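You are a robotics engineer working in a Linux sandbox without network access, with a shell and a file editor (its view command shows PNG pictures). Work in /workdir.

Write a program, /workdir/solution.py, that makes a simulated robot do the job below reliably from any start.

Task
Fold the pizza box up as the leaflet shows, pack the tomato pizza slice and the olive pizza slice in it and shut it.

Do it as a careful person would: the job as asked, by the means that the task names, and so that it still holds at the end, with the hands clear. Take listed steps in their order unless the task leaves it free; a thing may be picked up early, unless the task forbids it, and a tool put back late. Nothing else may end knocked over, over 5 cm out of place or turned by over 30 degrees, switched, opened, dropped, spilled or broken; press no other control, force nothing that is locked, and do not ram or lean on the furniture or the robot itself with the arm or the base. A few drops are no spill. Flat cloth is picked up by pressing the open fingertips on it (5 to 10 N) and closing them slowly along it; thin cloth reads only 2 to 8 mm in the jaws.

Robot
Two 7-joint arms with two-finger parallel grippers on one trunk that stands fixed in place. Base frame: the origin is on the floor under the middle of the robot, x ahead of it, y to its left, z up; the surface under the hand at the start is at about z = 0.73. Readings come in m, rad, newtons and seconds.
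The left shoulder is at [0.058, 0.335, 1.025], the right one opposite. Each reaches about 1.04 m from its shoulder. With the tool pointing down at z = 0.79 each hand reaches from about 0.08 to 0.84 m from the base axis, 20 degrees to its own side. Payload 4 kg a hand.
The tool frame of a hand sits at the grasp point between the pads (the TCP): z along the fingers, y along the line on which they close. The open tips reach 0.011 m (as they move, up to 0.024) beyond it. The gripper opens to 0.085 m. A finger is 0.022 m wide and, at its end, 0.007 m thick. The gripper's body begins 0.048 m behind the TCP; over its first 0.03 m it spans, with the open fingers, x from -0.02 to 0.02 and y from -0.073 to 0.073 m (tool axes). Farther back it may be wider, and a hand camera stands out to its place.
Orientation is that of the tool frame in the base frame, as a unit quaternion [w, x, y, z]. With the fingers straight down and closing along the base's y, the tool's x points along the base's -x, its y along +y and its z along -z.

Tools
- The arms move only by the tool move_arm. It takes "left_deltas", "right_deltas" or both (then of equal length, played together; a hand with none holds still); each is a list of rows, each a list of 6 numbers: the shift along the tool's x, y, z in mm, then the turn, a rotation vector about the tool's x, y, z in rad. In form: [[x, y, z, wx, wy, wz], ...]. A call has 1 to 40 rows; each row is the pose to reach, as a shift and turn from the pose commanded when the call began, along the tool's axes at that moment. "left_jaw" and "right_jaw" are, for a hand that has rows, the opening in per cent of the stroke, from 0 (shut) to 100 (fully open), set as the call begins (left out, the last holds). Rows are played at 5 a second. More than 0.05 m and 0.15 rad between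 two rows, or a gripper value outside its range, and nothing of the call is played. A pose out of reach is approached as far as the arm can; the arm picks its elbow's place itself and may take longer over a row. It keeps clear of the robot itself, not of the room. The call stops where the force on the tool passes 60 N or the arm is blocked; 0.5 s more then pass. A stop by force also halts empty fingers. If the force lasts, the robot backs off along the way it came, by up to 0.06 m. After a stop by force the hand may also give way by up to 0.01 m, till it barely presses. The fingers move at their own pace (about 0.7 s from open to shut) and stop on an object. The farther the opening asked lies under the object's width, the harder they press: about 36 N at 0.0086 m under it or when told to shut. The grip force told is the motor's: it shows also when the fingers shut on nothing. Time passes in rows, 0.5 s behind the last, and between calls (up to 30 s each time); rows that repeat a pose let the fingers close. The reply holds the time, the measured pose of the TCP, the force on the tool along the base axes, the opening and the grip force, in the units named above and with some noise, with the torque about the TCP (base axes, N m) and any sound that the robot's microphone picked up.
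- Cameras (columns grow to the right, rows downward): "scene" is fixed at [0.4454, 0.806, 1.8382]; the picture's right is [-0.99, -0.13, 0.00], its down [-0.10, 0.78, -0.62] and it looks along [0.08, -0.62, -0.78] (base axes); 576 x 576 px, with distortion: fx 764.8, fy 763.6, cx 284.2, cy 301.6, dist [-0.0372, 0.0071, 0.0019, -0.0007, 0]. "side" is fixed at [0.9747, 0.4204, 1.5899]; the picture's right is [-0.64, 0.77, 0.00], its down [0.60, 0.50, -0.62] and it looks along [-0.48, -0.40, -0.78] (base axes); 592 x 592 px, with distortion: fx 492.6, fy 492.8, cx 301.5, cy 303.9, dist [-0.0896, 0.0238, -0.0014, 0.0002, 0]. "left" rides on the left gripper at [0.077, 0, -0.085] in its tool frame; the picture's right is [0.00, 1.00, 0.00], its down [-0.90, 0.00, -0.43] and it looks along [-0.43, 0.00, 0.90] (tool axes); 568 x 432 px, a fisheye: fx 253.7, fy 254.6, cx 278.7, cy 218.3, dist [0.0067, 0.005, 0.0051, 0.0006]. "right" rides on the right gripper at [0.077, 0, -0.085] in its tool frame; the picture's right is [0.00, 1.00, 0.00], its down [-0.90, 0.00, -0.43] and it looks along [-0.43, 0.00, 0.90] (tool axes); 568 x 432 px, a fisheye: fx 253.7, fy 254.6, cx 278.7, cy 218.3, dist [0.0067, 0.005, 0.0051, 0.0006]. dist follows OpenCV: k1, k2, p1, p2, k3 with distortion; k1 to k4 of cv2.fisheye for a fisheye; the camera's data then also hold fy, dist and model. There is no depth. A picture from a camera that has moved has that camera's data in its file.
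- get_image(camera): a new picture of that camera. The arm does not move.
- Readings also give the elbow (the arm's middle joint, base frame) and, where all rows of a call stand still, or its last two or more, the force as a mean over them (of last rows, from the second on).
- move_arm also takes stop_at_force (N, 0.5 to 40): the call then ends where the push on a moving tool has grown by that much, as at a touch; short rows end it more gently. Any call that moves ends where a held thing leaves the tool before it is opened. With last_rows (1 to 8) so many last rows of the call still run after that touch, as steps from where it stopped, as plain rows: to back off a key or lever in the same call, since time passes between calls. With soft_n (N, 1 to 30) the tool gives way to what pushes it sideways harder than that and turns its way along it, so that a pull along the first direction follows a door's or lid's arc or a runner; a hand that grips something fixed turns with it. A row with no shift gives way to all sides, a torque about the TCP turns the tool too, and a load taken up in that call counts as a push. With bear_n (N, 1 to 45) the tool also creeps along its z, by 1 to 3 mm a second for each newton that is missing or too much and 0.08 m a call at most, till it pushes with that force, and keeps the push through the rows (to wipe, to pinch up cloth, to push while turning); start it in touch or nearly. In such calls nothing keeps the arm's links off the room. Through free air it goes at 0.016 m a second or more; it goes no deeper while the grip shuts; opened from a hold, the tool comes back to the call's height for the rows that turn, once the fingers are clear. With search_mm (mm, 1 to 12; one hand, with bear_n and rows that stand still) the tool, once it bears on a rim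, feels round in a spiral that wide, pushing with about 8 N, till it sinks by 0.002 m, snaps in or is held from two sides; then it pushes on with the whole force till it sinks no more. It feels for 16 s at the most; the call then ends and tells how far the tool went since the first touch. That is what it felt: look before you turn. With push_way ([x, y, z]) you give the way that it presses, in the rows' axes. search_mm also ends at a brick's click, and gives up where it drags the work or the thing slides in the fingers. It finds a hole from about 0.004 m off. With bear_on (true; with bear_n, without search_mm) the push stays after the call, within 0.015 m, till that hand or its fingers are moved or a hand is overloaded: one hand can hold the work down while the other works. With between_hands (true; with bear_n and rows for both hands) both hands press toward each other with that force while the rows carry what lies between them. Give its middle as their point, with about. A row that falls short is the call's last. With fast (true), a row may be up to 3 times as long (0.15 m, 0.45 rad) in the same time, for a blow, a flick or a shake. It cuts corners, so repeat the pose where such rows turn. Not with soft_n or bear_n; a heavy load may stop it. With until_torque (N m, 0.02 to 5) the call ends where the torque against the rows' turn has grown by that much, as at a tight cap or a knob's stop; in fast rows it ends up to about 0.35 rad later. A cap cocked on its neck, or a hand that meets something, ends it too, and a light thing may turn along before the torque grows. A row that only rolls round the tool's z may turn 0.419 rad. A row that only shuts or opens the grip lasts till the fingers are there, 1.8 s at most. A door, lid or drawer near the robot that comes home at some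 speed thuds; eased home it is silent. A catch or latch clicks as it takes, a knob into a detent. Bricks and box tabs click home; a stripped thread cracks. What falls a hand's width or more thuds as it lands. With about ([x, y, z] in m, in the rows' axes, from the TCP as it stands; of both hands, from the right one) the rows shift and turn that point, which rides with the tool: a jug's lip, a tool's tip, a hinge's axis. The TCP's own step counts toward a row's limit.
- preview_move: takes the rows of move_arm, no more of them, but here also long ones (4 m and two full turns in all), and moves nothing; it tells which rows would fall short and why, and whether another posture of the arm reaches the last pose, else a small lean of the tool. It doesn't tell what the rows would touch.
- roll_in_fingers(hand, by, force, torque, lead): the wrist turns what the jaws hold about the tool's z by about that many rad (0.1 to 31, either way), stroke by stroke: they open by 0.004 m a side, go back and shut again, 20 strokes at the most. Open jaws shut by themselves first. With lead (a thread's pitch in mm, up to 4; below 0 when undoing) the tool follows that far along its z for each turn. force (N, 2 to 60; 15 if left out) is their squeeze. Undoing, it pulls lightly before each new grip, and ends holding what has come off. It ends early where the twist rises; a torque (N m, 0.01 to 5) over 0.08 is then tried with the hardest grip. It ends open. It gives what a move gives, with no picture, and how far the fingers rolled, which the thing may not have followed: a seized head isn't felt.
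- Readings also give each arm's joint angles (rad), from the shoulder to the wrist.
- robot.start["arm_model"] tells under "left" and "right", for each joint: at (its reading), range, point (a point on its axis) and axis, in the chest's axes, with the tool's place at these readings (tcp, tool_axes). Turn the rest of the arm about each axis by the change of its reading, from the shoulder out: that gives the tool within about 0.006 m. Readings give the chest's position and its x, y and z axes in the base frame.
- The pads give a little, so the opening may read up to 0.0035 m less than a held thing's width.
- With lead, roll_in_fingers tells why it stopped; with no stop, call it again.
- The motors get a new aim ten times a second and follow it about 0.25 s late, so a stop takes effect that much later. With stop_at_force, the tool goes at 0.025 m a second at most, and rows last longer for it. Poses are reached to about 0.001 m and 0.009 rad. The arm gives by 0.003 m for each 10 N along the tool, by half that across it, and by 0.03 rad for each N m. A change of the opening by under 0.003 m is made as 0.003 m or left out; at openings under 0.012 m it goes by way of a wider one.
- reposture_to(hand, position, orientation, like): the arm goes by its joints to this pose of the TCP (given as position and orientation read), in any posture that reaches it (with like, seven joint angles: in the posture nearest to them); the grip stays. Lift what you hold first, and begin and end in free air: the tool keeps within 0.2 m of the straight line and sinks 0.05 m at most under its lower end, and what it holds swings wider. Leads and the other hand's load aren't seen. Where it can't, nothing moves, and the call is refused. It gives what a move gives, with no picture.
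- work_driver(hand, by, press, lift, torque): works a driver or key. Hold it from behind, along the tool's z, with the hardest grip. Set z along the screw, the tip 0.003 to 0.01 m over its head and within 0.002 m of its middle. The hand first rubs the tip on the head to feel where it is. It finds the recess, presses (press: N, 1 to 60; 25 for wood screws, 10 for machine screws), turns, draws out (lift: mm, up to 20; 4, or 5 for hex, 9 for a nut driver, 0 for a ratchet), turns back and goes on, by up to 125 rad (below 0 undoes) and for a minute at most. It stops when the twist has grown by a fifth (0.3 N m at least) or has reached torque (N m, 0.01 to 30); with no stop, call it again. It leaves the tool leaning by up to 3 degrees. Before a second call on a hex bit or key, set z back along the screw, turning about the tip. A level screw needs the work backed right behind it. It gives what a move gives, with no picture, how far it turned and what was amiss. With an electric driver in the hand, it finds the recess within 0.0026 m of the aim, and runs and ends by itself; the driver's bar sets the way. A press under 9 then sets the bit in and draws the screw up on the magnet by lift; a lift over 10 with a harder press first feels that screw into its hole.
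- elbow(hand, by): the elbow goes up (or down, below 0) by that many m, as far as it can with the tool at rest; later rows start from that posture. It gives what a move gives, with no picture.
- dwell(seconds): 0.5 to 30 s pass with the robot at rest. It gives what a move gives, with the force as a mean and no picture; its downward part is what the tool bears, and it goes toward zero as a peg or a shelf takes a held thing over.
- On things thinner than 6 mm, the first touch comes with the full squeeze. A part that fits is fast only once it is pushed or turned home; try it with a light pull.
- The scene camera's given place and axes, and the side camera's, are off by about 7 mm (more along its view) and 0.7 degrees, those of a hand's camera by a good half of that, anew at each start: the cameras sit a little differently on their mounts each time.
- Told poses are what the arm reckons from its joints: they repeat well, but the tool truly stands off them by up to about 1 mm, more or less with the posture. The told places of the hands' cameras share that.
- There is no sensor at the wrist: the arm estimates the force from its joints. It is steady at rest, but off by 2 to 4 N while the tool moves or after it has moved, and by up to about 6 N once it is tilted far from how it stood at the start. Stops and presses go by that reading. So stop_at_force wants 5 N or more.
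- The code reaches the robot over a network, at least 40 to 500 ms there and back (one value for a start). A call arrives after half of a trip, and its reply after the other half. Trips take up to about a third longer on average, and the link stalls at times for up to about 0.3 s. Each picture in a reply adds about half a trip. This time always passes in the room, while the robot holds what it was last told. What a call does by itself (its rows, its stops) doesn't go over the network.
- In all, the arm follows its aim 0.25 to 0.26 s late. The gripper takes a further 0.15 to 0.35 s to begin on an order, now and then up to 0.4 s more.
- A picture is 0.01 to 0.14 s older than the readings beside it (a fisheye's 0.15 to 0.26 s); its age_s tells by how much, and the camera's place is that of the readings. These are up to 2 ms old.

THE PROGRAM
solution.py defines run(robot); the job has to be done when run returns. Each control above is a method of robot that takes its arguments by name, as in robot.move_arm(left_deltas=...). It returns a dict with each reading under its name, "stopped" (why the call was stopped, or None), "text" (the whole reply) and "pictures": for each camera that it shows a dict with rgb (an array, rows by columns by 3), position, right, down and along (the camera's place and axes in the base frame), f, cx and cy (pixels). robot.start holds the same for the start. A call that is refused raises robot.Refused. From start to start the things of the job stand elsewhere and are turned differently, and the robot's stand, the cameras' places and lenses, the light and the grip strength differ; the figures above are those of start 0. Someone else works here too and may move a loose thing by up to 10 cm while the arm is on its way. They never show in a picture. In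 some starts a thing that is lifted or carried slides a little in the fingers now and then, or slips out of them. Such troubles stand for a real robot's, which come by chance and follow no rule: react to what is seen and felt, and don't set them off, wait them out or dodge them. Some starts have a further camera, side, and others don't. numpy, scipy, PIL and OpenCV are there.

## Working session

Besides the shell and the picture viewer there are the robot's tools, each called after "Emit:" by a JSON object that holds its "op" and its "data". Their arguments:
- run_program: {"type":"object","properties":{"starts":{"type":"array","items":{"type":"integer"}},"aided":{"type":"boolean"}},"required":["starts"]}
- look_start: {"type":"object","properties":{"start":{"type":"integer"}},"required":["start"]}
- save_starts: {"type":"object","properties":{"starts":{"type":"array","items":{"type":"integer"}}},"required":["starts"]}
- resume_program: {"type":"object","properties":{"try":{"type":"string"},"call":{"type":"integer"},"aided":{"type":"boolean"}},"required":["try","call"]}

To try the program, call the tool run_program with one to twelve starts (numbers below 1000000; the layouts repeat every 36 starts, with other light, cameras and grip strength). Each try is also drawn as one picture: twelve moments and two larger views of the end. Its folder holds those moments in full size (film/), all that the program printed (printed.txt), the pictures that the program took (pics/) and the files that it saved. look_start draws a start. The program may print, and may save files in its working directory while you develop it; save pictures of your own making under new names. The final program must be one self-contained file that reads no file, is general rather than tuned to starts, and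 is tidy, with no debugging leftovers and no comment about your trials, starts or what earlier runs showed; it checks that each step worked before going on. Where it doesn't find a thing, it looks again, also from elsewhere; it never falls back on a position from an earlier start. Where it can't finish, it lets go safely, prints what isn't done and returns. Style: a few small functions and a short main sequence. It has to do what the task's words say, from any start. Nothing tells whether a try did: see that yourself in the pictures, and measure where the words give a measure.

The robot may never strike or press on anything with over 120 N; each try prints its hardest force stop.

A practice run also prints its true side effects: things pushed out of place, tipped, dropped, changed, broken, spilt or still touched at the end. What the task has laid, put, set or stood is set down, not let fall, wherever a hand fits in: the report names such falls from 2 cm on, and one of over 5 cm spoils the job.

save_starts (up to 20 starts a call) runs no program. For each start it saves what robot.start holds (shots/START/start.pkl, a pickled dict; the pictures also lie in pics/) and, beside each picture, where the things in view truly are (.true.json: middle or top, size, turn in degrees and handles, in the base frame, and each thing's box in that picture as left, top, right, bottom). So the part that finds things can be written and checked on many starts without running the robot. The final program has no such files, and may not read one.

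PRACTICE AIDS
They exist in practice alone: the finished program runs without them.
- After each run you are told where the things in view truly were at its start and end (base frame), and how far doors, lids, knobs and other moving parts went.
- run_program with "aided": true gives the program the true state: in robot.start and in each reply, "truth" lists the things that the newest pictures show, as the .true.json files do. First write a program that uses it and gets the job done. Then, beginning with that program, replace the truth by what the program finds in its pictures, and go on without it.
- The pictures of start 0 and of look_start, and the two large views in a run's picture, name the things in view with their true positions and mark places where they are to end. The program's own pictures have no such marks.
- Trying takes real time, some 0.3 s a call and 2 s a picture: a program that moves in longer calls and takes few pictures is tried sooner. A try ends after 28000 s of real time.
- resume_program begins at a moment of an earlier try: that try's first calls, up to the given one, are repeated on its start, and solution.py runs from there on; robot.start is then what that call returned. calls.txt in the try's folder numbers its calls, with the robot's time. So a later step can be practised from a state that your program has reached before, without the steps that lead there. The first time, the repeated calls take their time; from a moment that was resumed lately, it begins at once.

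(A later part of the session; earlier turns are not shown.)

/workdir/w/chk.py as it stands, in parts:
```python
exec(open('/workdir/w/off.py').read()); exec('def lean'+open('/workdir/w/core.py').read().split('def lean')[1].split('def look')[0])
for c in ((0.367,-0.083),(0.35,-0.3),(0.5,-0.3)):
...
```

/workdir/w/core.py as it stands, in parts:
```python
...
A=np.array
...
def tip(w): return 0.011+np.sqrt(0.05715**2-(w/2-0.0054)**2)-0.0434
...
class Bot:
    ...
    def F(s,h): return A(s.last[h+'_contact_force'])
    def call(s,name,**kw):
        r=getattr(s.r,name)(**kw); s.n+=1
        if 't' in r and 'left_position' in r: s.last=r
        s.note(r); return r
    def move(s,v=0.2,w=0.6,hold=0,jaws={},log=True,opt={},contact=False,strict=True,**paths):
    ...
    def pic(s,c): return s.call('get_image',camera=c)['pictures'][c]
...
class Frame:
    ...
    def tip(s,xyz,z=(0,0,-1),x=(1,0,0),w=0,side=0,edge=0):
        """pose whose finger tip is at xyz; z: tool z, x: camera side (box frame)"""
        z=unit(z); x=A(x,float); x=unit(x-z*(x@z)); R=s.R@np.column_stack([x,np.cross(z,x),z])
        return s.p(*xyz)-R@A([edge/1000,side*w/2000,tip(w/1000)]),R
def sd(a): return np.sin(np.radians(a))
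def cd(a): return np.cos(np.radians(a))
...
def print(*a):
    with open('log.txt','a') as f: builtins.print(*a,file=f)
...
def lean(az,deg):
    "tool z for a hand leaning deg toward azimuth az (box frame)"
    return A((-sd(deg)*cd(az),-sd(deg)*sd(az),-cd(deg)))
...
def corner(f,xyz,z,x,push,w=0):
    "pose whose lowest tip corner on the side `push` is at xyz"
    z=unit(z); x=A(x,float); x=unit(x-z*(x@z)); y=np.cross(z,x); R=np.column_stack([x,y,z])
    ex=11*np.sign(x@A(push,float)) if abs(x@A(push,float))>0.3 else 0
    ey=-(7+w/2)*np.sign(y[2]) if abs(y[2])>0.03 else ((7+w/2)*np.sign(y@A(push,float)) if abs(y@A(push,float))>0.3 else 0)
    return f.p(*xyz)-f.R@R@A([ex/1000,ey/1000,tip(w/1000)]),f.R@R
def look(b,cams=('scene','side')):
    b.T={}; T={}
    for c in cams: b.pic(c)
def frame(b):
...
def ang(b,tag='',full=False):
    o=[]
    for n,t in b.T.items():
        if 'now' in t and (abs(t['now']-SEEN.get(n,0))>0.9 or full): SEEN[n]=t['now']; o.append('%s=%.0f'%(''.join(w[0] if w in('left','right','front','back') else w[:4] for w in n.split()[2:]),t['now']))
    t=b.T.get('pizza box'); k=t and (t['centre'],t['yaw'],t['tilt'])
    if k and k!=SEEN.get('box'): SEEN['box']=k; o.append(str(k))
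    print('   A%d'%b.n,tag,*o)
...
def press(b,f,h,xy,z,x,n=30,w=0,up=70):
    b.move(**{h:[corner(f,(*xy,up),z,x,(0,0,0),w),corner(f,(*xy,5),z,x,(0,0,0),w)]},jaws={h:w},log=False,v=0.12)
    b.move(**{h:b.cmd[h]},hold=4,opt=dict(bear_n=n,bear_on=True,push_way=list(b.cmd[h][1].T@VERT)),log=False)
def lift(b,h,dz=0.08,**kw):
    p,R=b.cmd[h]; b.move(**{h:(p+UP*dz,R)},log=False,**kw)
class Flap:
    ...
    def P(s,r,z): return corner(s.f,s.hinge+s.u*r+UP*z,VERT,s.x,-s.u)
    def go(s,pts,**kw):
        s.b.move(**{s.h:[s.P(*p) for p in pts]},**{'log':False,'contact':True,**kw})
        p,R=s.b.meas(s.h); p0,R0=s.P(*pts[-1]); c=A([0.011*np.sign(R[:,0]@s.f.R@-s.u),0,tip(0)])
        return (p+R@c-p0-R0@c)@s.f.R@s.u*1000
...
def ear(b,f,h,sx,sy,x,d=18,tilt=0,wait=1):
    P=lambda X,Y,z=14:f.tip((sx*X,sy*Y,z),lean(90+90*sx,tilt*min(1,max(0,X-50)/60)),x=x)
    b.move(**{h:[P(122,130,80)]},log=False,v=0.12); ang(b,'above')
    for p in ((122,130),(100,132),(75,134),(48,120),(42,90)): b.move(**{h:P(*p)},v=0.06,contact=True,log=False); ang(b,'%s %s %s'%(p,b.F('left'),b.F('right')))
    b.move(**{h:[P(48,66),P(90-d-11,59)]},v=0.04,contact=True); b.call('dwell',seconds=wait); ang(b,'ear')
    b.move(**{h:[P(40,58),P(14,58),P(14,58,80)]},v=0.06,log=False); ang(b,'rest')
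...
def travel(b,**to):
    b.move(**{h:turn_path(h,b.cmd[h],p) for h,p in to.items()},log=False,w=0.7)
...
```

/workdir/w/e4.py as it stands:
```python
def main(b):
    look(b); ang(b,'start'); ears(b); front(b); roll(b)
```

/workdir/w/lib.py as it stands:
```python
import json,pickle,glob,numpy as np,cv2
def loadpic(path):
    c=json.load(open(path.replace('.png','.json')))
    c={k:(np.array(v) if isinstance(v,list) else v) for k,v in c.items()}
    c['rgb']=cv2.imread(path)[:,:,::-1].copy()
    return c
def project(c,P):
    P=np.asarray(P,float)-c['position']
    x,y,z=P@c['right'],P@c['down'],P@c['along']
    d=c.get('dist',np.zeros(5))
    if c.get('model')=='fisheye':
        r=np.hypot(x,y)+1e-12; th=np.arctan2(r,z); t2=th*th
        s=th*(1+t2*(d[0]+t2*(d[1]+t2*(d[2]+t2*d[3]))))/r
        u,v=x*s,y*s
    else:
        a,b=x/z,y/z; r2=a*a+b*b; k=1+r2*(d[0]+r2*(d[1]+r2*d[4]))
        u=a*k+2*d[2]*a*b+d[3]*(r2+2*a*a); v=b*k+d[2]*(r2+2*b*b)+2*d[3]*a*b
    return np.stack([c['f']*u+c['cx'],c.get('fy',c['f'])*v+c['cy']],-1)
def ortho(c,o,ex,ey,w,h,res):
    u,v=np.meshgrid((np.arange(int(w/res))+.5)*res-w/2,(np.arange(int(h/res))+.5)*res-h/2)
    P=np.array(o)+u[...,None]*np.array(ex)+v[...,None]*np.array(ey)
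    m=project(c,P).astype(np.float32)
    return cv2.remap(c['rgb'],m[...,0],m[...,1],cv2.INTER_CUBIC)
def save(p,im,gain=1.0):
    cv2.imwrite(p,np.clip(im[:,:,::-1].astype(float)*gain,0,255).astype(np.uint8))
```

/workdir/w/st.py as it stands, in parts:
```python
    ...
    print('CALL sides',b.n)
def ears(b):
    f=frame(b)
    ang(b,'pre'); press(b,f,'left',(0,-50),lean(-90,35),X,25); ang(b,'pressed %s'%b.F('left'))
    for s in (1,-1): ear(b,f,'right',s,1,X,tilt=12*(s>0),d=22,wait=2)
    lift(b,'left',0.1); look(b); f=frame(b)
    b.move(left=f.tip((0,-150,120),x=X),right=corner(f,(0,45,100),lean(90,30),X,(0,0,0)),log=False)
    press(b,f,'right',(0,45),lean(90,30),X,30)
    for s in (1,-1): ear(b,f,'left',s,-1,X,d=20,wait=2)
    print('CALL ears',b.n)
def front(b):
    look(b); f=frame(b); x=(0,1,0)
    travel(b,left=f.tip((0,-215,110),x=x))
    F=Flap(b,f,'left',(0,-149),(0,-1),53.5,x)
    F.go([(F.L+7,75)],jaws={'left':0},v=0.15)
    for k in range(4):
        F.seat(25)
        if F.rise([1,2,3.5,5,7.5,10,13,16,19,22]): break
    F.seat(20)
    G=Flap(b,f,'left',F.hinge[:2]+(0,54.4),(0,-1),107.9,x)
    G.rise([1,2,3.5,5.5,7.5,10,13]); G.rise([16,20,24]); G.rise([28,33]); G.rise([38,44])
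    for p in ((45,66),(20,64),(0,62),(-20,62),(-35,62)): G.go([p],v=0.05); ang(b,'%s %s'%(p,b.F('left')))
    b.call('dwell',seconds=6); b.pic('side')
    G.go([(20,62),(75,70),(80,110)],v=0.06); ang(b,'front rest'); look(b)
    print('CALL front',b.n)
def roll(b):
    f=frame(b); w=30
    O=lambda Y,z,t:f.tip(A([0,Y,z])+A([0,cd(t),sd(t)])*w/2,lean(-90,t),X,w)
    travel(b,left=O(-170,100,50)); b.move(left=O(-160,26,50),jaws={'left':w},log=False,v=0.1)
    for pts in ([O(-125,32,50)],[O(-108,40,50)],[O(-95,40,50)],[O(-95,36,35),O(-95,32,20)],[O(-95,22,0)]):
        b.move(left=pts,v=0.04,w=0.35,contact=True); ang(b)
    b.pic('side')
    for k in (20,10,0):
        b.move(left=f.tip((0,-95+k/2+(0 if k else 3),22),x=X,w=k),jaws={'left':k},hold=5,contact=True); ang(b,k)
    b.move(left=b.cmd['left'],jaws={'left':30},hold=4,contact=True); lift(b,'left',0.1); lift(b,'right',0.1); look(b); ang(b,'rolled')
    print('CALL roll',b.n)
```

Emit:
{"op": "resume_program", "data": {"try": "020_start4", "call": 55, "aided": true}}

```text
start 4: the program ran to its end; ended at 273 s after 87 calls; force stops 0; side effects: none; picture: runs/021_start4/film.png
truly, at the start (base frame, m): pizza box middle [0.367, -0.083, 0.731], turned 180.0 degrees; tomato pizza slice middle [0.317, 0.289, 0.75], turned 62.0 degrees; pizza box inside top [0.367, -0.084, 0.732], turned 180.0 degrees; olive pizza slice middle [0.394, 0.251, 0.75], turned 67.0 degrees; serving board middle [0.355, 0.27, 0.736], turned -26.0 degrees; bottle pump middle [0.501, 0.57, 0.796], turned 0.0 degrees; pizza box left side middle [0.484, -0.084, 0.731], turned to 0.0 degrees (shut 90.0, open 0.0); pizza box left front ear middle [0.485, 0.038, 0.731], turned to -0.0 degrees (shut 90.0, open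 0.0); pizza box left back ear middle [0.483, -0.204, 0.731], turned to 0.0 degrees (shut 90.0, open 0.0); pizza box front wall middle [0.368, 0.038, 0.731], turned to -0.0 degrees (shut 90.0, open 0.0); pizza box back wall middle [0.366, -0.204, 0.731], turned to -0.0 degrees (shut 90.0, open 0.0); pizza box leaflet middle [0.732, -0.117, 0.863], turned -72.0 degrees; pizza box wall top middle [0.368, 0.066, 0.731], turned to -0.0 degrees (shut 90.0, open 0.0); pizza box inner wall middle [0.369, 0.094, 0.731], turned to -0.0 degrees (shut 90.0, open 0.0); pizza box right side middle [0.25, -0.082, 0.731], turned to 0.0 degrees (shut 90.0, open 0.0); palm brush middle [0.58, 0.575, 0.774], turned 90.0 degrees
truly, at the end (base frame, m): pizza box middle [0.394, -0.088, 0.731], turned 179.0 degrees; tomato pizza slice middle [0.317, 0.289, 0.75], turned 62.0 degrees; pizza box inside top [0.394, -0.089, 0.732], turned 179.0 degrees; olive pizza slice middle [0.394, 0.251, 0.75], turned 67.0 degrees; pizza box right back ear middle [0.327, -0.18, 0.759], turned to 85.9 degrees (shut 90.0, open 0.0); pizza box back wall middle [0.391, -0.208, 0.731], turned to 0.0 degrees (shut 90.0, open 0.0); pizza box left front ear middle [0.46, 0.005, 0.759], turned to 86.0 degrees (shut 90.0, open 0.0); pizza box right front ear middle [0.333, 0.008, 0.759], turned to 86.3 degrees (shut 90.0, open 0.0); pizza box right side middle [0.301, -0.085, 0.757], turned to 85.6 degrees (shut 90.0, open 0.0); pizza box left side middle [0.487, -0.09, 0.757], turned to 85.1 degrees (shut 90.0, open 0.0); pizza box inner wall middle [0.398, 0.077, 0.76], turned to 14.5 degrees (shut 90.0, open 0.0); pizza box front wall middle [0.397, 0.033, 0.733], turned to 4.9 degrees (shut 90.0, open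 0.0); pizza box left back ear middle [0.49, -0.209, 0.756], turned to -12.6 degrees (shut 90.0, open 0.0); pizza box wall top middle [0.398, 0.061, 0.737], turned to 37.2 degrees (shut 90.0, open 0.0); pizza box lid middle [0.388, -0.325, 0.731], turned to -0.1 degrees (shut 90.0, open 0.0); pizza box right lid wing middle [0.28, -0.326, 0.731], turned to 0.7 degrees (shut 90.0, open 0.0)
truly, parts that move: pizza box left side turns from 90 (shut) to 0 (open) degrees: 0 at the start, 0 to 149.8 on the way, 85.1 at the end; pizza box left front ear turns from 90 (shut) to 0 (open) degrees: -0 at the start, -27.7 to 152.4 on the way, 86 at the end; pizza box left back ear turns from 90 (shut) to 0 (open) degrees: 0 at the start, -27.7 to 0.1 on the way, -12.6 at the end; pizza box front wall turns from 90 (shut) to 0 (open) degrees: -0 at the start, -0.3 to 24.2 on the way, 4.9 at the end; pizza box back wall turns from 90 (shut) to 0 (open) degrees: -0 at the start, -0.7 to 0.4 on the way, 0 at the end; pizza box wall top turns from 90 (shut) to 0 (open) degrees: -0 at the start, -0 to 73.1 on the way, 37.2 at the end; pizza box inner wall turns from 90 (shut) to 0 (open) degrees: -0 at the start, -0 to 34.3 on the way, 14.5 at the end; pizza box right side turns from 90 (shut) to 0 (open) degrees: 0 at the start, 0 to 149.9 on the way, 85.6 at the end
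```

```bash
cd /workdir; d=$(ls -d runs/* | tail -1); echo $d; cut -c1-200 $d/log.txt
```

```text
runs/021_start4
   A2 start lbear=-13 rbear=-13 rfear=-13 lfear=-13 lside=89 rside=89 ([0.375, -0.116, 0.731], 176.0, 0)
   FRAME 0.3752 -0.1164 176.4 n=5
   A2 pre
   A4 pressed [-3.2  7.7 25.1] ([0.376, -0.117, 0.731], 176.0, 0)
   A5 above
   A6 (122, 130) [-3.1  7.5 25.2] [0.9 1.2 1. ]
   A7 (100, 132) [-2.9  7.3 24.9] [-2.5  1.6  2.4] rbear=8 rside=96
   A8 (75, 134) [ 0.3  3.1 24.9] [-8.5  0.4  2.4] rbear=15 ([0.382, -0.118, 0.731], 179.0, 0)
   A9 (48, 120) [ 4.1  8.6 26.6] [-10.2 -12.2   7. ] rbear=34 rside=94 ([0.391, -0.112, 0.731], -176.0, 0)
   A10 (42, 90) [ 3.1 11.5 23.4] [ -7.2 -16.1   6.7] rbear=83 rside=92 ([0.396, -0.098, 0.731], -176.0, 0)
11 t136 right [ 0.3151 -0.1726  0.7685] err [-0.1 -0.8  0. ] 0.007 F [ 1.  -1.   0.5] w 0.0  
   A12 ear rbear=153 rside=76 ([0.396, -0.086, 0.731], 178.0, 0)
   A13 rest rbear=86 rside=78
   A14 above
   A15 (122, 130) [ 1.2  9.  24.1] [-1.6 -1.2  3. ] ([0.396, -0.087, 0.731], 178.0, 0)
   A16 (100, 132) [ 1.2  9.  24.2] [ 0.2 -1.1  2.4]
   A17 (75, 134) [ 1.2  8.8 24.2] [-0.2 -0.7  2.1]
   A18 (48, 120) [ 1.2  8.6 24.1] [-1.4 -1.2  0.3]
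   A19 (42, 90) [ 1.1  8.1 23.8] [-2.3 -1.8  0.1]
20 t154 right [ 0.4283 -0.1797  0.768 ] err [-0.1 -0.9 -0.5] 0.009 F [-1.3 -1.1  1.7] w 0.0  
   A21 ear
   A22 rest
   FRAME 0.3944 -0.0872 178.0 n=5
   A29 above ([0.395, -0.087, 0.731], 178.0, 0)
   A30 (122, 130) [-0.2  0.3  1.6] [-5.3 -4.5 30.7]
   A31 (100, 132) [-1.4  0.8  1.7] [-5.1 -4.4 30.2] rside=90 rfear=5
   A32 (75, 134) [-1.3  1.7  0.9] [-5.3 -4.4 31.2] rside=92 rfear=39
   A33 (48, 120) [-1.7  1.3  0.9] [-5.2 -4.5 30.8] rfear=75
   A34 (42, 90) [0.3 2.4 0.9] [-4.9 -4.  30. ] rfear=113
35 t180 left [ 0.3372 -0.0268  0.7687] err [-0.3 -0.7  0.2] 0.005 F [-1.1  0.3  1.4] w 0.0  
   A36 ear rside=86 rfear=153
   A37 rest rfear=86
   A38 above
   A39 (122, 130) [-2.2  0.5  0.9] [-4.4 -3.6 29.9]
   A40 (100, 132) [-0.7  1.5  1.2] [-4.3 -3.9 30.2] lfear=5
   A41 (75, 134) [0.2 2.2 0.1] [-4.2 -3.6 30.1] lside=92 lfear=39 ([0.395, -0.086, 0.731], 178.0, 0)
   A42 (48, 120) [-0.8  0.8 -0.3] [-4.5 -3.8 30.1] lside=90 lfear=76 ([0.395, -0.087, 0.731], 178.0, 0)
   A43 (42, 90) [-0.8  2.   0.2] [-4.5 -3.8 30.2] lfear=114
44 t198 left [ 0.4555 -0.0307  0.7689] err [ 0.1 -0.4  0.4] 0.002 F [-0.5  0.4  0.5] w 0.0  
   A45 ear lside=85 lfear=152 ([0.395, -0.086, 0.731], 178.0, 0)
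   A46 rest lfear=86
CALL ears 46
   FRAME 0.3950 -0.0864 178.3 n=5
   seat lag 8.4 [ 2.  14.3  5.5]
   rise 22 lag 8.9 [ 0.2 15.1  4.7]
   A53  walltop=10 innewall=11 ([0.395, -0.087, 0.731], 178.0, 0)
   seat lag 8.2 [ 1.  13.6  6.4]
   rise 13 lag 5.9 [ 0.2 10.9  3.2]
   A56  walltop=13 innewall=14 ([0.395, -0.087, 0.731], 179.0, 0)
   rise 24 lag 1.9 [1.5 3.4 1.4]
   A57  fwall=4 walltop=19 innewall=24
   rise 33 lag 0.1 [0.3 3.3 0.9]
   A58  fwall=12 walltop=22 innewall=26
   rise 44 lag -0.6 [-1.5  2.8  1. ]
   A59  fwall=24
   A60 (45, 66) [0.1 2.8 1.9] fwall=16 walltop=51 innewall=34
   A61 (20, 64) [-0.3  3.4  1. ] fwall=24 walltop=71
   A62 (0, 62) [-1.2  2.4 -0.3] fwall=7 walltop=34 innewall=14
   A63 (-20, 62) [ 0.4  1.6 -0.8]
   A64 (-35, 62) [-1.1  1.  -0.4]
   A67 front rest
CALL front 69
   FRAME 0.3952 -0.0870 178.6 n=5
72 t251 left [0.3989 0.0491 0.7943] err [0.5 2.4 5.4] 0.013 F [-0.8  7.8 16.1] w 0.0293  
   A72  innewall=28 walltop=42 fwall=-0
73 t253 left [0.3983 0.029  0.7994] err [ 0.3 -0.7  2.5] 0.006 F [-1.   3.3  9.9] w 0.0293  
   A73  innewall=29 walltop=62
74 t254 left [0.398  0.0165 0.7985] err [ 0.3 -0.2  1.6] 0.003 F [-0.6  1.4  6.6] w 0.0295  
   A74  innewall=32 walltop=73
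75 t257 left [0.3973 0.0013 0.7893] err [-0.1 -0.8 -0.3] 0.004 F [0.1 0.9 0. ] w 0.03  
   A75  innewall=14 walltop=37 fwall=5
76 t259 left [ 0.3969 -0.0067  0.7756] err [-0.2  0.3 -0.3] 0.005 F [-1.   1.5  1.3] w 0.03  
   A76 
78 t262 left [ 0.397  -0.0027  0.7759] err [-0.3 -0.7 -0.7] 0.004 F [-1.   0.6  1.2] w 0.0199  
   A78 20
79 t264 left [0.3974 0.0027 0.776 ] err [ 0.  -0.3 -0.7] 0.004 F [-0.8  0.1  0.6] w 0.01  
   A79 10 ([0.396, -0.087, 0.731], 179.0, 0)
80 t266 left [0.3969 0.0043 0.7762] err [-0.5 -0.7 -0.3] 0.004 F [-0.6  0.9  0.9] w 0.0  
   A80 0
81 t268 left [0.3967 0.0044 0.7763] err [-0.7 -0.6 -0.2] 0.005 F [-0.5  1.   0.8] w 0.03  
   A85 rolled ([0.394, -0.088, 0.731], 179.0, 0)
CALL roll 85
   A87 end
```

```bash
cd /workdir; python w/lay.py | sed 's/, 0.731//' | cut -c1-150
```

```text
0 box [0.588, -0.156] 171.0 board [0.548, 0.232] ymin 0.137
1 box [0.456, -0.075] 167.0 board [0.526, 0.261] ymin 0.153
2 box [0.49, -0.229] -175.0 leaf [[0.65, -0.49], [0.64, -0.07]] board [0.508, 0.179] ymin 0.073
3 box [0.426, 0.0] -153.0
4 box [0.367, -0.083] 180.0 board [0.355, 0.27] ymin 0.161 leaf [[0.71, -0.35], [0.58, 0.05]]
5 box [0.574, -0.226] 163.0 board [0.471, 0.149] ymin 0.050
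6 box [0.46, -0.281] -173.0 board [0.588, 0.081] ymin -0.032
7 box [0.388, -0.208] -180.0 leaf [[0.58, -0.43], [0.55, -0.01]] board [0.362, 0.2] ymin 0.100
8 box [0.452, -0.217] -171.0 board [0.513, 0.187] ymin 0.079
9 box [0.397, -0.149] 167.0 board [0.464, 0.181] ymin 0.078 leaf [[0.58, -0.44], [0.71, -0.04]]
10 box [0.345, -0.012] -175.0 leaf [[0.67, -0.27], [0.66, 0.15]]
11 box [0.522, -0.071] -178.0 board [0.596, 0.238] ymin 0.142
12 box [0.569, -0.233] -162.0 board [0.566, 0.135] ymin 0.019
13 box [0.372, -0.153] -157.0 leaf [[0.61, -0.4], [0.61, 0.02]] board [0.452, 0.265] ymin 0.148
14 box [0.41, -0.141] -160.0 board [0.456, 0.133] ymin 0.038 leaf [[0.64, -0.34], [0.61, 0.08]]
15 box [0.495, -0.1] 147.0 board [0.423, 0.23] ymin 0.133
16 box [0.449, -0.179] 156.0 leaf [[0.59, -0.36], [0.72, 0.04]] board [0.414, 0.256] ymin 0.139
17 box [0.572, -0.018] -153.0 board [0.587, 0.31] ymin 0.217
18 box [0.484, -0.226] 178.0 board [0.583, 0.136] ymin 0.023
19 box [0.417, -0.125] 165.0 leaf [[0.61, -0.35], [0.58, 0.07]] board [0.445, 0.122] ymin 0.006
20 box [0.457, -0.154] 170.0 board [0.466, 0.203] ymin 0.086 leaf [[0.75, -0.43], [0.66, -0.02]]
21 box [0.476, -0.28] 179.0 board [0.589, 0.13] ymin 0.027
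22 box [0.333, -0.035] 179.0 leaf [[0.63, -0.28], [0.54, 0.13]] board [0.349, 0.254] ymin 0.147
23 box [0.405, -0.162] 168.0 board [0.493, 0.203] ymin 0.091
24 box [0.458, -0.316] -165.0 board [0.514, 0.073] ymin -0.033
25 box [0.386, -0.205] -164.0 leaf [[0.64, -0.51], [0.57, -0.1]] board [0.359, 0.147] ymin 0.042
26 box [0.379, -0.247] -174.0 leaf [[0.58, -0.34], [0.73, 0.06]] board [0.394, 0.2] ymin 0.091
27 box [0.493, -0.16] 39.0 board [0.411, 0.273] ymin 0.187
28 box [0.401, -0.299] -173.0 leaf [[0.58, -0.51], [0.68, -0.1]] board [0.437, 0.073] ymin -0.040
29 box [0.467, -0.044] -152.0 board [0.472, 0.301] ymin 0.209
30 box [0.436, -0.1] 164.0 board [0.482, 0.207] ymin 0.094 leaf [[0.69, -0.45], [0.68, -0.03]]
31 box [0.398, -0.076] 176.0 board [0.341, 0.241] ymin 0.139
32 box [0.389, -0.164] -147.0 board [0.436, 0.222] ymin 0.131 leaf [[0.67, -0.33], [0.75, 0.08]]
33 box [0.503, -0.197] 161.0 board [0.489, 0.207] ymin 0.092 leaf [[0.74, -0.32], [0.67, 0.09]]
34 box [0.387, -0.286] 178.0 board [0.403, 0.111] ymin -0.000 leaf [[0.62, -0.38], [0.65, 0.04]]
35 box [0.39, -0.193] 162.0 leaf [[0.59, -0.42], [0.59, 0.0]] board [0.458, 0.195] ymin 0.082
```

View /workdir/w/a.png

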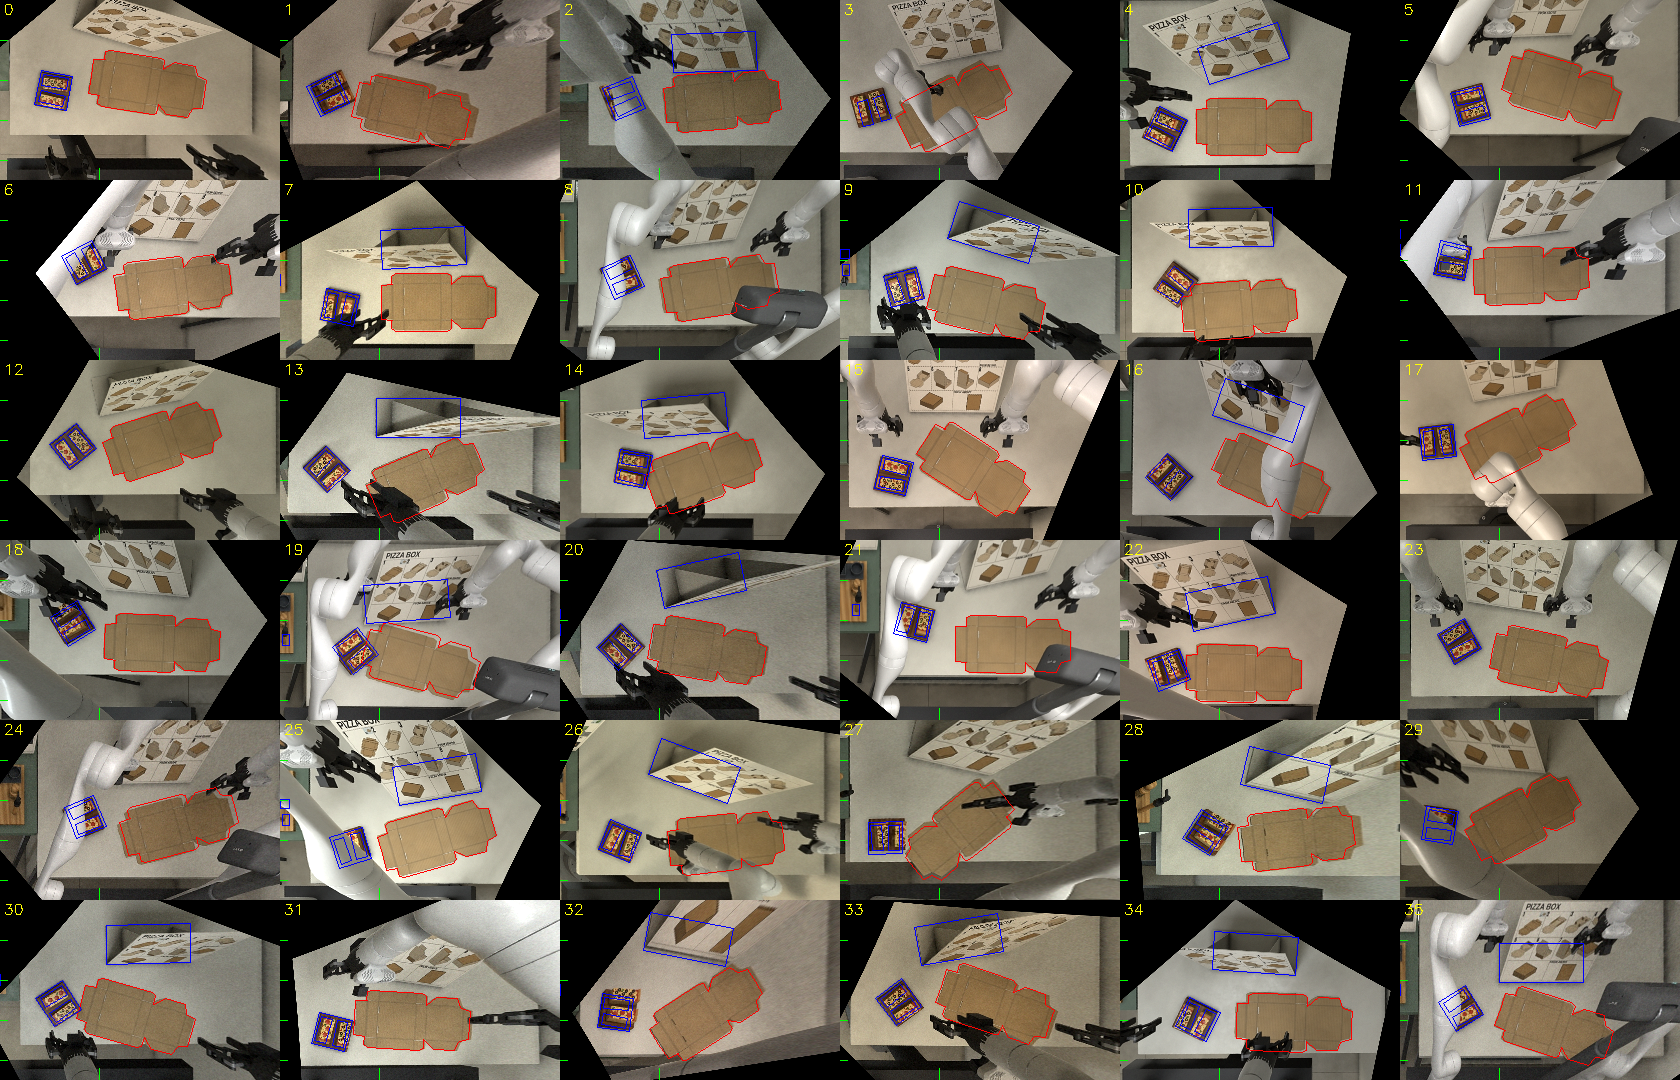

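```bash
cd /workdir; python - <<'E'
s=open('w/core.py').read()
s=s.replace("""    b.move(**{h:[P(122,130,80)]},log=False,v=0.12); ang(b,'above')
    for p in ((122,130),(100,132),(75,134),(48,120),(42,90)): b.move(**{h:P(*p)},v=0.06,contact=True,log=False); ang(b,'%s %s %s'%(p,b.F('left'),b.F('right')))""",
"""    travel(b,**{h:P(120,130,90)}); b.move(**{h:[P(120,130)]},log=False,v=0.12)
    b.move(**{h:[P(75,134),P(48,120),P(42,90)]},v=0.06,contact=True,log=False); ang(b,'mid')""")
s=s.replace("P(90-d-11,59)]},v=0.04,contact=True)","P(90-d-11,59)]},v=0.04,contact=True,log=False)")
open('w/core.py','w').write(s)
s=open('w/st.py').read()
a=s.index('def ears'); c=s.index('def front')
s=s[:a]+'''def ears(b):
    f=frame(b)
    press(b,f,'left',(0,-50),lean(-90,35),X,25)
    ear(b,f,'right',-1,1,X,d=20,wait=2)
    lift(b,'left',0.1); lift(b,'right',0.05)
    travel(b,left=f.tip((60,-50,120),x=X),right=corner(f,(-30,190,100),lean(90,30),X,(0,0,0)))
    press(b,f,'right',(-30,190),lean(90,30),X,30)
    ear(b,f,'left',1,1,X,d=20,wait=2); lift(b,'right',0.1)
    travel(b,left=f.tip((60,-150,120),x=X),right=corner(f,(0,45,120),lean(90,30),X,(0,0,0)))
    press(b,f,'right',(0,45),lean(90,30),X,30)
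    for s in (1,-1): ear(b,f,'left',s,-1,X,d=20,wait=2)
    print('CALL ears',b.n)
'''+s[c:]
s=s.replace("for p in ((45,66),(20,64),(0,62),(-20,62),(-35,62)): G.go","for p in ((58,55),(50,35),(46,14),(38,20),(29,29),(15,33),(0,33)): G.go")
s=s.replace("G.go([(20,62),(75,70),(80,110)],v=0.06)","G.go([(20,30),(50,25),(85,25),(90,110)],v=0.06)")
s=s.replace("O(-160,26,50)","O(-160,20,50)").replace("[O(-125,32,50)]","[O(-125,22,50)],[O(-115,32,50)]").replace("[O(-108,40,50)]","[O(-105,40,50)]")
open('w/st.py','w').write(s)
E
cat w/core.py w/st.py w/e4.py > solution.py
```

```text
(no output)
```

Emit:
{"op": "resume_program", "data": {"try": "020_start4", "call": 55, "aided": true}}

```text
start 4: the program ran to its end; ended at 261 s after 72 calls; force stops 0; side effects: pizza box is still touched; pizza box inner is still touched; picture: runs/022_start4/film.png
truly, at the start (base frame, m): pizza box middle [0.367, -0.083, 0.731], turned 180.0 degrees; tomato pizza slice middle [0.317, 0.289, 0.75], turned 62.0 degrees; pizza box inside top [0.367, -0.084, 0.732], turned 180.0 degrees; olive pizza slice middle [0.394, 0.251, 0.75], turned 67.0 degrees; serving board middle [0.355, 0.27, 0.736], turned -26.0 degrees; bottle pump middle [0.501, 0.57, 0.796], turned 0.0 degrees; pizza box left side middle [0.484, -0.084, 0.731], turned to 0.0 degrees (shut 90.0, open 0.0); pizza box left front ear middle [0.485, 0.038, 0.731], turned to -0.0 degrees (shut 90.0, open 0.0); pizza box left back ear middle [0.483, -0.204, 0.731], turned to 0.0 degrees (shut 90.0, open 0.0); pizza box front wall middle [0.368, 0.038, 0.731], turned to -0.0 degrees (shut 90.0, open 0.0); pizza box back wall middle [0.366, -0.204, 0.731], turned to -0.0 degrees (shut 90.0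, open 0.0); pizza box leaflet middle [0.732, -0.117, 0.863], turned -72.0 degrees; pizza box wall top middle [0.368, 0.066, 0.731], turned to -0.0 degrees (shut 90.0, open 0.0); pizza box inner wall middle [0.369, 0.094, 0.731], turned to -0.0 degrees (shut 90.0, open 0.0); pizza box right side middle [0.25, -0.082, 0.731], turned to 0.0 degrees (shut 90.0, open 0.0); palm brush middle [0.58, 0.575, 0.774], turned 90.0 degrees
truly, at the end (base frame, m): pizza box middle [0.376, -0.124, 0.731], turned 175.0 degrees; tomato pizza slice middle [0.317, 0.289, 0.75], turned 62.0 degrees; pizza box inside top [0.376, -0.125, 0.732], turned 175.0 degrees; olive pizza slice middle [0.394, 0.251, 0.75], turned 67.0 degrees; pizza box inner wall middle [0.386, -0.014, 0.773], turned to -32.5 degrees (shut 90.0, open 0.0); pizza box wall top middle [0.388, 0.011, 0.761], turned to 147.8 degrees (shut 90.0, open 0.0); pizza box front wall middle [0.386, -0.008, 0.746], turned to 34.8 degrees (shut 90.0, open 0.0); pizza box left front ear middle [0.446, -0.038, 0.758], turned to 91.8 degrees (shut 90.0, open 0.0); pizza box right front ear middle [0.322, -0.028, 0.758], turned to 91.8 degrees (shut 90.0, open 0.0); pizza box back wall middle [0.366, -0.244, 0.731], turned to 0.3 degrees (shut 90.0, open 0.0); pizza box left back ear middle [0.432, -0.223, 0.757], turned to 86.8 degrees (shut 90.0, open 0.0); pizza box right back ear middle [0.304, -0.213, 0.757], turned to 83.6 degrees (shut 90.0, open 0.0); pizza box left side middle [0.468, -0.132, 0.757], turned to 88.5 degrees (shut 90.0, open 0.0); pizza box right side middle [0.285, -0.116, 0.757], turned to 88.5 degrees (shut 90.0, open 0.0); pizza box lid middle [0.356, -0.361, 0.731], turned to -0.2 degrees (shut 90.0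, open 0.0); pizza box left lid wing middle [0.464, -0.374, 0.731], turned to 0.6 degrees (shut 90.0, open 0.0)
truly, parts that move: pizza box left side turns from 90 (shut) to 0 (open) degrees: 0 at the start, 0 to 90.5 on the way, 88.5 at the end; pizza box left front ear turns from 90 (shut) to 0 (open) degrees: -0 at the start, -12.7 to 151.5 on the way, 91.8 at the end; pizza box left back ear turns from 90 (shut) to 0 (open) degrees: 0 at the start, -12.7 to 153.9 on the way, 86.8 at the end; pizza box front wall turns from 90 (shut) to 0 (open) degrees: -0 at the start, -0.1 to 53.2 on the way, 34.8 at the end; pizza box back wall turns from 90 (shut) to 0 (open) degrees: -0 at the start, -0.6 to 0.3 on the way, 0.3 at the end; pizza box wall top turns from 90 (shut) to 0 (open) degrees: -0 at the start, -0 to 159.2 on the way, 147.8 at the end; pizza box inner wall turns from 90 (shut) to 0 (open) degrees: -0 at the start, -95.2 to 27.9 on the way, -32.5 at the end; pizza box right side turns from 90 (shut) to 0 (open) degrees: 0 at the start, 0 to 91.1 on the way, 88.5 at the end
```

```bash
cd /workdir; d=$(ls -d runs/* | tail -1); echo $d; cut -c1-200 $d/log.txt
```

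```text
runs/022_start4
   A2 start lbear=-13 rbear=-13 rfear=-13 lfear=-13 lside=89 rside=89 ([0.375, -0.116, 0.731], 176.0, 0)
   FRAME 0.3752 -0.1164 176.4 n=5
   A7 mid lbear=113 lside=90 ([0.374, -0.116, 0.731], 175.0, 0)
   A9 ear lbear=154 lside=85
   A10 rest lbear=87
   A18 mid rbear=108 rside=90
   A20 ear rbear=148 rside=85
   A21 rest rbear=84
   A28 mid rfear=115 rside=91 ([0.375, -0.116, 0.731], 175.0, 0)
   A30 ear rfear=154 rside=86
   A31 rest rfear=87
   A34 mid lfear=112 lside=90 ([0.375, -0.115, 0.731], 175.0, 0)
   A36 ear lfear=152 lside=85
   A37 rest lfear=86
CALL ears 37
   FRAME 0.3746 -0.1154 175.4 n=5
   seat lag 8.4 [ 0.2 14.4  7.8]
   rise 22 lag 9.2 [ 0.8 14.5  4. ]
   A44  walltop=10 innewall=10 ([0.375, -0.116, 0.731], 175.0, 0)
   seat lag 8.5 [ 1.7 13.   9.5]
   rise 13 lag 6.5 [ 1.7 10.6  1.9]
   A47  walltop=13 innewall=13 ([0.375, -0.116, 0.731], 176.0, 0)
   rise 24 lag 2.1 [-0.2  5.5  1.6]
   A48  fwall=4 walltop=22 innewall=21
   rise 33 lag 1.7 [-0.2  3.4  1.1]
   A49  fwall=12 walltop=24
   rise 44 lag 0.2 [0.8 1.6 0.3]
   A50  fwall=23 walltop=26
   A51 (58, 55) [-0.5  2.3  2.3] fwall=3 walltop=57 innewall=28
   A52 (50, 35) [0.2 3.6 2.9] fwall=8 walltop=66 innewall=24
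   A53 (46, 14) [-1.   3.9  5.2] fwall=-0 walltop=100 innewall=20
   A54 (38, 20) [-0.4  3.2  2.9] fwall=7 walltop=118 innewall=19
   A55 (29, 29) [-1.1  2.7 -0.3] fwall=10 walltop=116 innewall=18
   A56 (15, 33) [0.2 0.4 0.4] lfear=87 walltop=122
   A57 (0, 33) [0.8 1.  0.3] lfear=90 rfear=90 walltop=128 innewall=19
   A60 front rest lfear=86 rfear=87 fwall=4 walltop=76 innewall=10
CALL front 62
   FRAME 0.3748 -0.1160 175.5 n=5
65 t251 left [0.3886 0.0272 0.7778] err [ 3.3  9.9 -1.1] 0.032 F [-0.8 23.3  2.7] w 0.0348  
   A65  innewall=-13 walltop=113 ([0.376, -0.12, 0.731], 175.0, 0)
66 t252 left [0.3887 0.0197 0.7899] err [ 4.2 12.4  1. ] 0.039 F [ 0.2 27.6  9.4] w 0.0348  
   A66  innewall=-25 fwall=18 ([0.376, -0.123, 0.731], 175.0, 0)
67 t253 left [0.3879 0.0099 0.8023] err [ 4.2 12.5  5.4] 0.040 F [ 0.1 30.6 20. ] w 0.0352  
   A67  innewall=-57 walltop=127 fwall=36
68 t254 left [ 0.3871 -0.0009  0.81  ] err [ 4.2 11.7 13.1] 0.035 F [ 1.6 30.7 38.7] w 0.0364  
   A68  innewall=-95 walltop=148 fwall=53
69 t257 left [ 0.3868 -0.0123  0.7962] err [ 5.  14.9  6.6] 0.046 F [ 1.2 28.4 19.5] w 0.0348  
   A69  innewall=-57 walltop=159 fwall=38 ([0.376, -0.124, 0.731], 175.0, 0)
70 t260 left [ 0.3863 -0.0204  0.7899] err [ 5.2 15.8 14. ] 0.051 F [-1.8  4.9  2.9] w 0.0312 stopped in row 5 (left hand): the held thing left the tool; the commanded pose is now the  
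HALT
   A72 end innewall=-32 walltop=148 fwall=35 lfear=92 rfear=92 lside=88 rside=88
```

```bash
cd /workdir; python - <<'E'
s=open('w/st.py').read()
a=s.index('    for p in ((58,55)'); c=s.index('def main') if 'def main' in s else len(s)
s=s[:a]+'''    pol=lambda R,a:(R*cd(a),R*sd(a))
    for p in ((96,54),(95,62),(94,72),(93,84),(92,96),(91,108),(90,118)): G.go([pol(*p)],v=0.05); ang(b,'%s %s'%(p,b.F('left')))
    b.call('dwell',seconds=8); b.pic('side')
    G.go([pol(92,a) for a in (105,90,75,60,45)]+[(90,70),(95,120)],v=0.06); ang(b,'front rest'); look(b)
    print('CALL front',b.n)
def roll(b):
    f=frame(b); w=36
    O=lambda r,z,t,w=w:f.tip(A([0,-94.6-r,z])+A([0,cd(t),sd(t)])*w/2,lean(-90,t),X,w)
    U=lambda a,R=80:O(R*cd(a)+27.6,R*sd(a)-33,50)
    travel(b,left=O(110,100,50)); b.move(left=[O(110,22,50),U(45)],jaws={'left':w},log=False,v=0.1); ang(b)
    for pts in ([U(55),U(65)],[U(75),U(85)],[U(97)],[U(110)],[O(0,42,35),O(0,42,20)],[O(0,40,0)],[O(0,27,0)]):
        b.move(left=pts,v=0.04,w=0.35,contact=True,log=False); ang(b,b.F('left'))
    b.pic('side')
    for k,z in ((26,22),(16,18),(0,18)):
        b.move(left=O(0,z,0,k or 6),jaws={'left':k},hold=5,contact=True); ang(b,k)
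    print('CALL pinched',b.n)
    b.move(left=b.cmd['left'],jaws={'left':20},hold=4,contact=True); lift(b,'left',0.1); lift(b,'right',0.1); look(b); ang(b,'rolled')
    print('CALL roll',b.n)
'''
open('w/st.py','w').write(s)
open('w/e4.py','w').write('''def main(b):
    look(b); ang(b,'start'); front(b); roll(b)
''')
E
cat w/core.py w/st.py w/e4.py > solution.py; sed -n 88,94p runs/022_start4/calls.txt
```

```text
88 189.6 s move_arm
89 192.4 s move_arm
90 194.5 s move_arm
91 197.3 s dwell
92 200.3 s move_arm
93 200.6 s get_image
94 201.1 s get_image
```

Emit:
{"op": "resume_program", "data": {"try": "022_start4", "call": 92, "aided": true}}

```text
start 4: the program ran to its end; ended at 270 s after 41 calls; force stops 0; side effects: pizza box is still touched; pizza box front is still touched; pizza box inner is still touched; picture: runs/023_start4/film.png
truly, at the start (base frame, m): pizza box middle [0.367, -0.083, 0.731], turned 180.0 degrees; tomato pizza slice middle [0.317, 0.289, 0.75], turned 62.0 degrees; pizza box inside top [0.367, -0.084, 0.732], turned 180.0 degrees; olive pizza slice middle [0.394, 0.251, 0.75], turned 67.0 degrees; serving board middle [0.355, 0.27, 0.736], turned -26.0 degrees; bottle pump middle [0.501, 0.57, 0.796], turned 0.0 degrees; pizza box left side middle [0.484, -0.084, 0.731], turned to 0.0 degrees (shut 90.0, open 0.0); pizza box left front ear middle [0.485, 0.038, 0.731], turned to -0.0 degrees (shut 90.0, open 0.0); pizza box left back ear middle [0.483, -0.204, 0.731], turned to 0.0 degrees (shut 90.0, open 0.0); pizza box front wall middle [0.368, 0.038, 0.731], turned to -0.0 degrees (shut 90.0, open 0.0); pizza box back wall middle [0.366, -0.204, 0.731], turned to -0.0 degrees (shut 90.0, open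 0.0); pizza box leaflet middle [0.732, -0.117, 0.863], turned -72.0 degrees; pizza box wall top middle [0.368, 0.066, 0.731], turned to -0.0 degrees (shut 90.0, open 0.0); pizza box inner wall middle [0.369, 0.094, 0.731], turned to -0.0 degrees (shut 90.0, open 0.0); pizza box right side middle [0.25, -0.082, 0.731], turned to 0.0 degrees (shut 90.0, open 0.0); palm brush middle [0.58, 0.575, 0.774], turned 90.0 degrees
truly, at the end (base frame, m): pizza box middle [0.375, -0.115, 0.731], turned 175.0 degrees; tomato pizza slice middle [0.317, 0.289, 0.75], turned 62.0 degrees; pizza box inside top [0.375, -0.117, 0.732], turned 175.0 degrees; olive pizza slice middle [0.394, 0.251, 0.75], turned 67.0 degrees; pizza box wall top middle [0.382, -0.024, 0.784], turned to 74.6 degrees (shut 90.0, open 0.0); pizza box inner wall middle [0.382, -0.033, 0.76], turned to 89.7 degrees (shut 90.0, open 0.0); pizza box front wall middle [0.383, -0.021, 0.757], turned to 90.1 degrees (shut 90.0, open 0.0); pizza box right front ear middle [0.32, -0.019, 0.758], turned to 91.1 degrees (shut 90.0, open 0.0); pizza box left front ear middle [0.445, -0.029, 0.758], turned to 91.0 degrees (shut 90.0, open 0.0); pizza box back wall middle [0.366, -0.236, 0.731], turned to 0.3 degrees (shut 90.0, open 0.0); pizza box left back ear middle [0.431, -0.214, 0.757], turned to 86.8 degrees (shut 90.0, open 0.0); pizza box right back ear middle [0.304, -0.205, 0.757], turned to 83.6 degrees (shut 90.0, open 0.0); pizza box left side middle [0.466, -0.123, 0.757], turned to 88.5 degrees (shut 90.0, open 0.0); pizza box right side middle [0.284, -0.108, 0.757], turned to 88.5 degrees (shut 90.0, open 0.0); pizza box lid middle [0.356, -0.352, 0.731], turned to -0.3 degrees (shut 90.0, open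 0.0); pizza box left lid wing middle [0.464, -0.365, 0.731], turned to 0.6 degrees (shut 90.0, open 0.0)
truly, parts that move: pizza box left side turns from 90 (shut) to 0 (open) degrees: 0 at the start, 0 to 90.5 on the way, 88.5 at the end; pizza box left front ear turns from 90 (shut) to 0 (open) degrees: -0 at the start, -12.7 to 151.5 on the way, 91 at the end; pizza box left back ear turns from 90 (shut) to 0 (open) degrees: 0 at the start, -12.7 to 153.9 on the way, 86.8 at the end; pizza box front wall turns from 90 (shut) to 0 (open) degrees: -0 at the start, -0.1 to 91.2 on the way, 90.1 at the end; pizza box back wall turns from 90 (shut) to 0 (open) degrees: -0 at the start, -0.6 to 0.3 on the way, 0.3 at the end; pizza box wall top turns from 90 (shut) to 0 (open) degrees: -0 at the start, -0 to 74.6 on the way, 74.6 at the end; pizza box inner wall turns from 90 (shut) to 0 (open) degrees: -0 at the start, -0 to 89.7 on the way, 89.7 at the end; pizza box right side turns from 90 (shut) to 0 (open) degrees: 0 at the start, 0 to 91.1 on the way, 88.5 at the end
```

```bash
cd /workdir; d=$(ls -d runs/* | tail -1); echo $d; cut -c1-200 $d/log.txt
```

```text
runs/023_start4
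   A2 start lbear=87 rbear=84 lfear=86 lside=85 rside=86 rfear=87 ([0.375, -0.115, 0.731], 175.0, 0)
   FRAME 0.3746 -0.1154 175.4 n=5
   seat lag 8.6 [ 1.2 12.8  5.3]
   rise 22 lag 9.3 [ 0.2 15.4  3.8]
   A9  walltop=10 innewall=10 ([0.375, -0.116, 0.731], 175.0, 0)
   seat lag 8.6 [ 0.8 14.3  6.4]
   rise 13 lag 6.1 [0.1 9.6 2.4]
   A12  walltop=13 innewall=14
   rise 24 lag 2.4 [-0.8  5.3  2.6]
   A13  fwall=4 walltop=23 innewall=19
   rise 33 lag 1.9 [0.1 3.6 0.3]
   A14  fwall=12 walltop=25
   rise 44 lag 0.3 [-2.2  3.1 -0.3]
   A15  fwall=24 walltop=27
   A16 (96, 54) [-2.3  4.4  1.4] fwall=31 walltop=30 innewall=20
   A17 (95, 62) [-0.4  1.7  0.7] fwall=37 walltop=33
   A18 (94, 72) [-0.9  3.4  0.7] fwall=46 walltop=34
   A19 (93, 84) [-0.8  2.5  0.7] fwall=60 innewall=19
   A20 (92, 96) [-1.6  2.7  0.6] lfear=87 fwall=73 walltop=32
   A21 (91, 108) [0.3 2.3 0.4] lfear=89 rfear=89 fwall=87 walltop=30 innewall=17
   A22 (90, 118) [-0.3  2.8  0.7] lfear=93 rfear=94 fwall=91 walltop=39 innewall=20
   A25 front rest lfear=86 rfear=87 fwall=51 walltop=20 innewall=8
CALL front 27
   FRAME 0.3748 -0.1158 175.5 n=5
   A29 
   A30 [-0.5  1.1  0.9] fwall=54
   A31 [-0.3  1.4  1.4] fwall=74 lfear=87
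   A32 [1.  1.8 2.4] walltop=23 fwall=85 rfear=89 lfear=89
   A33 [0.  2.8 1.3] innewall=16 walltop=37 fwall=91 rfear=97 lfear=95
   A34 [-0.4  5.3  5. ] innewall=29 walltop=56 rfear=102 lfear=99
   A35 [-2.   3.9  9.1] innewall=63 lside=86 walltop=45 rfear=98 lfear=97
   A36 [-0.7  2.   3.8] innewall=64 lside=88 rside=88 walltop=65 rfear=92 lfear=93
38 t268 left [ 0.3812 -0.0323  0.777 ] err [0.  2.1 0.8] 0.003 F [0.1 2.9 3. ] w 0.0252  
   A38 26 innewall=77 walltop=71 fwall=90 rfear=91 lfear=91 ([0.375, -0.115, 0.731], 175.0, 0)
39 t269 left [ 0.3816 -0.028   0.7744] err [0.  1.4 1.7] 0.003 F [0.2 2.  1.7] w 0.0156 stopped in row 3 (left hand): the held thing left the tool; the commanded pose is now the  
HALT
   A41 end walltop=75 innewall=90 lside=88 rside=88
```

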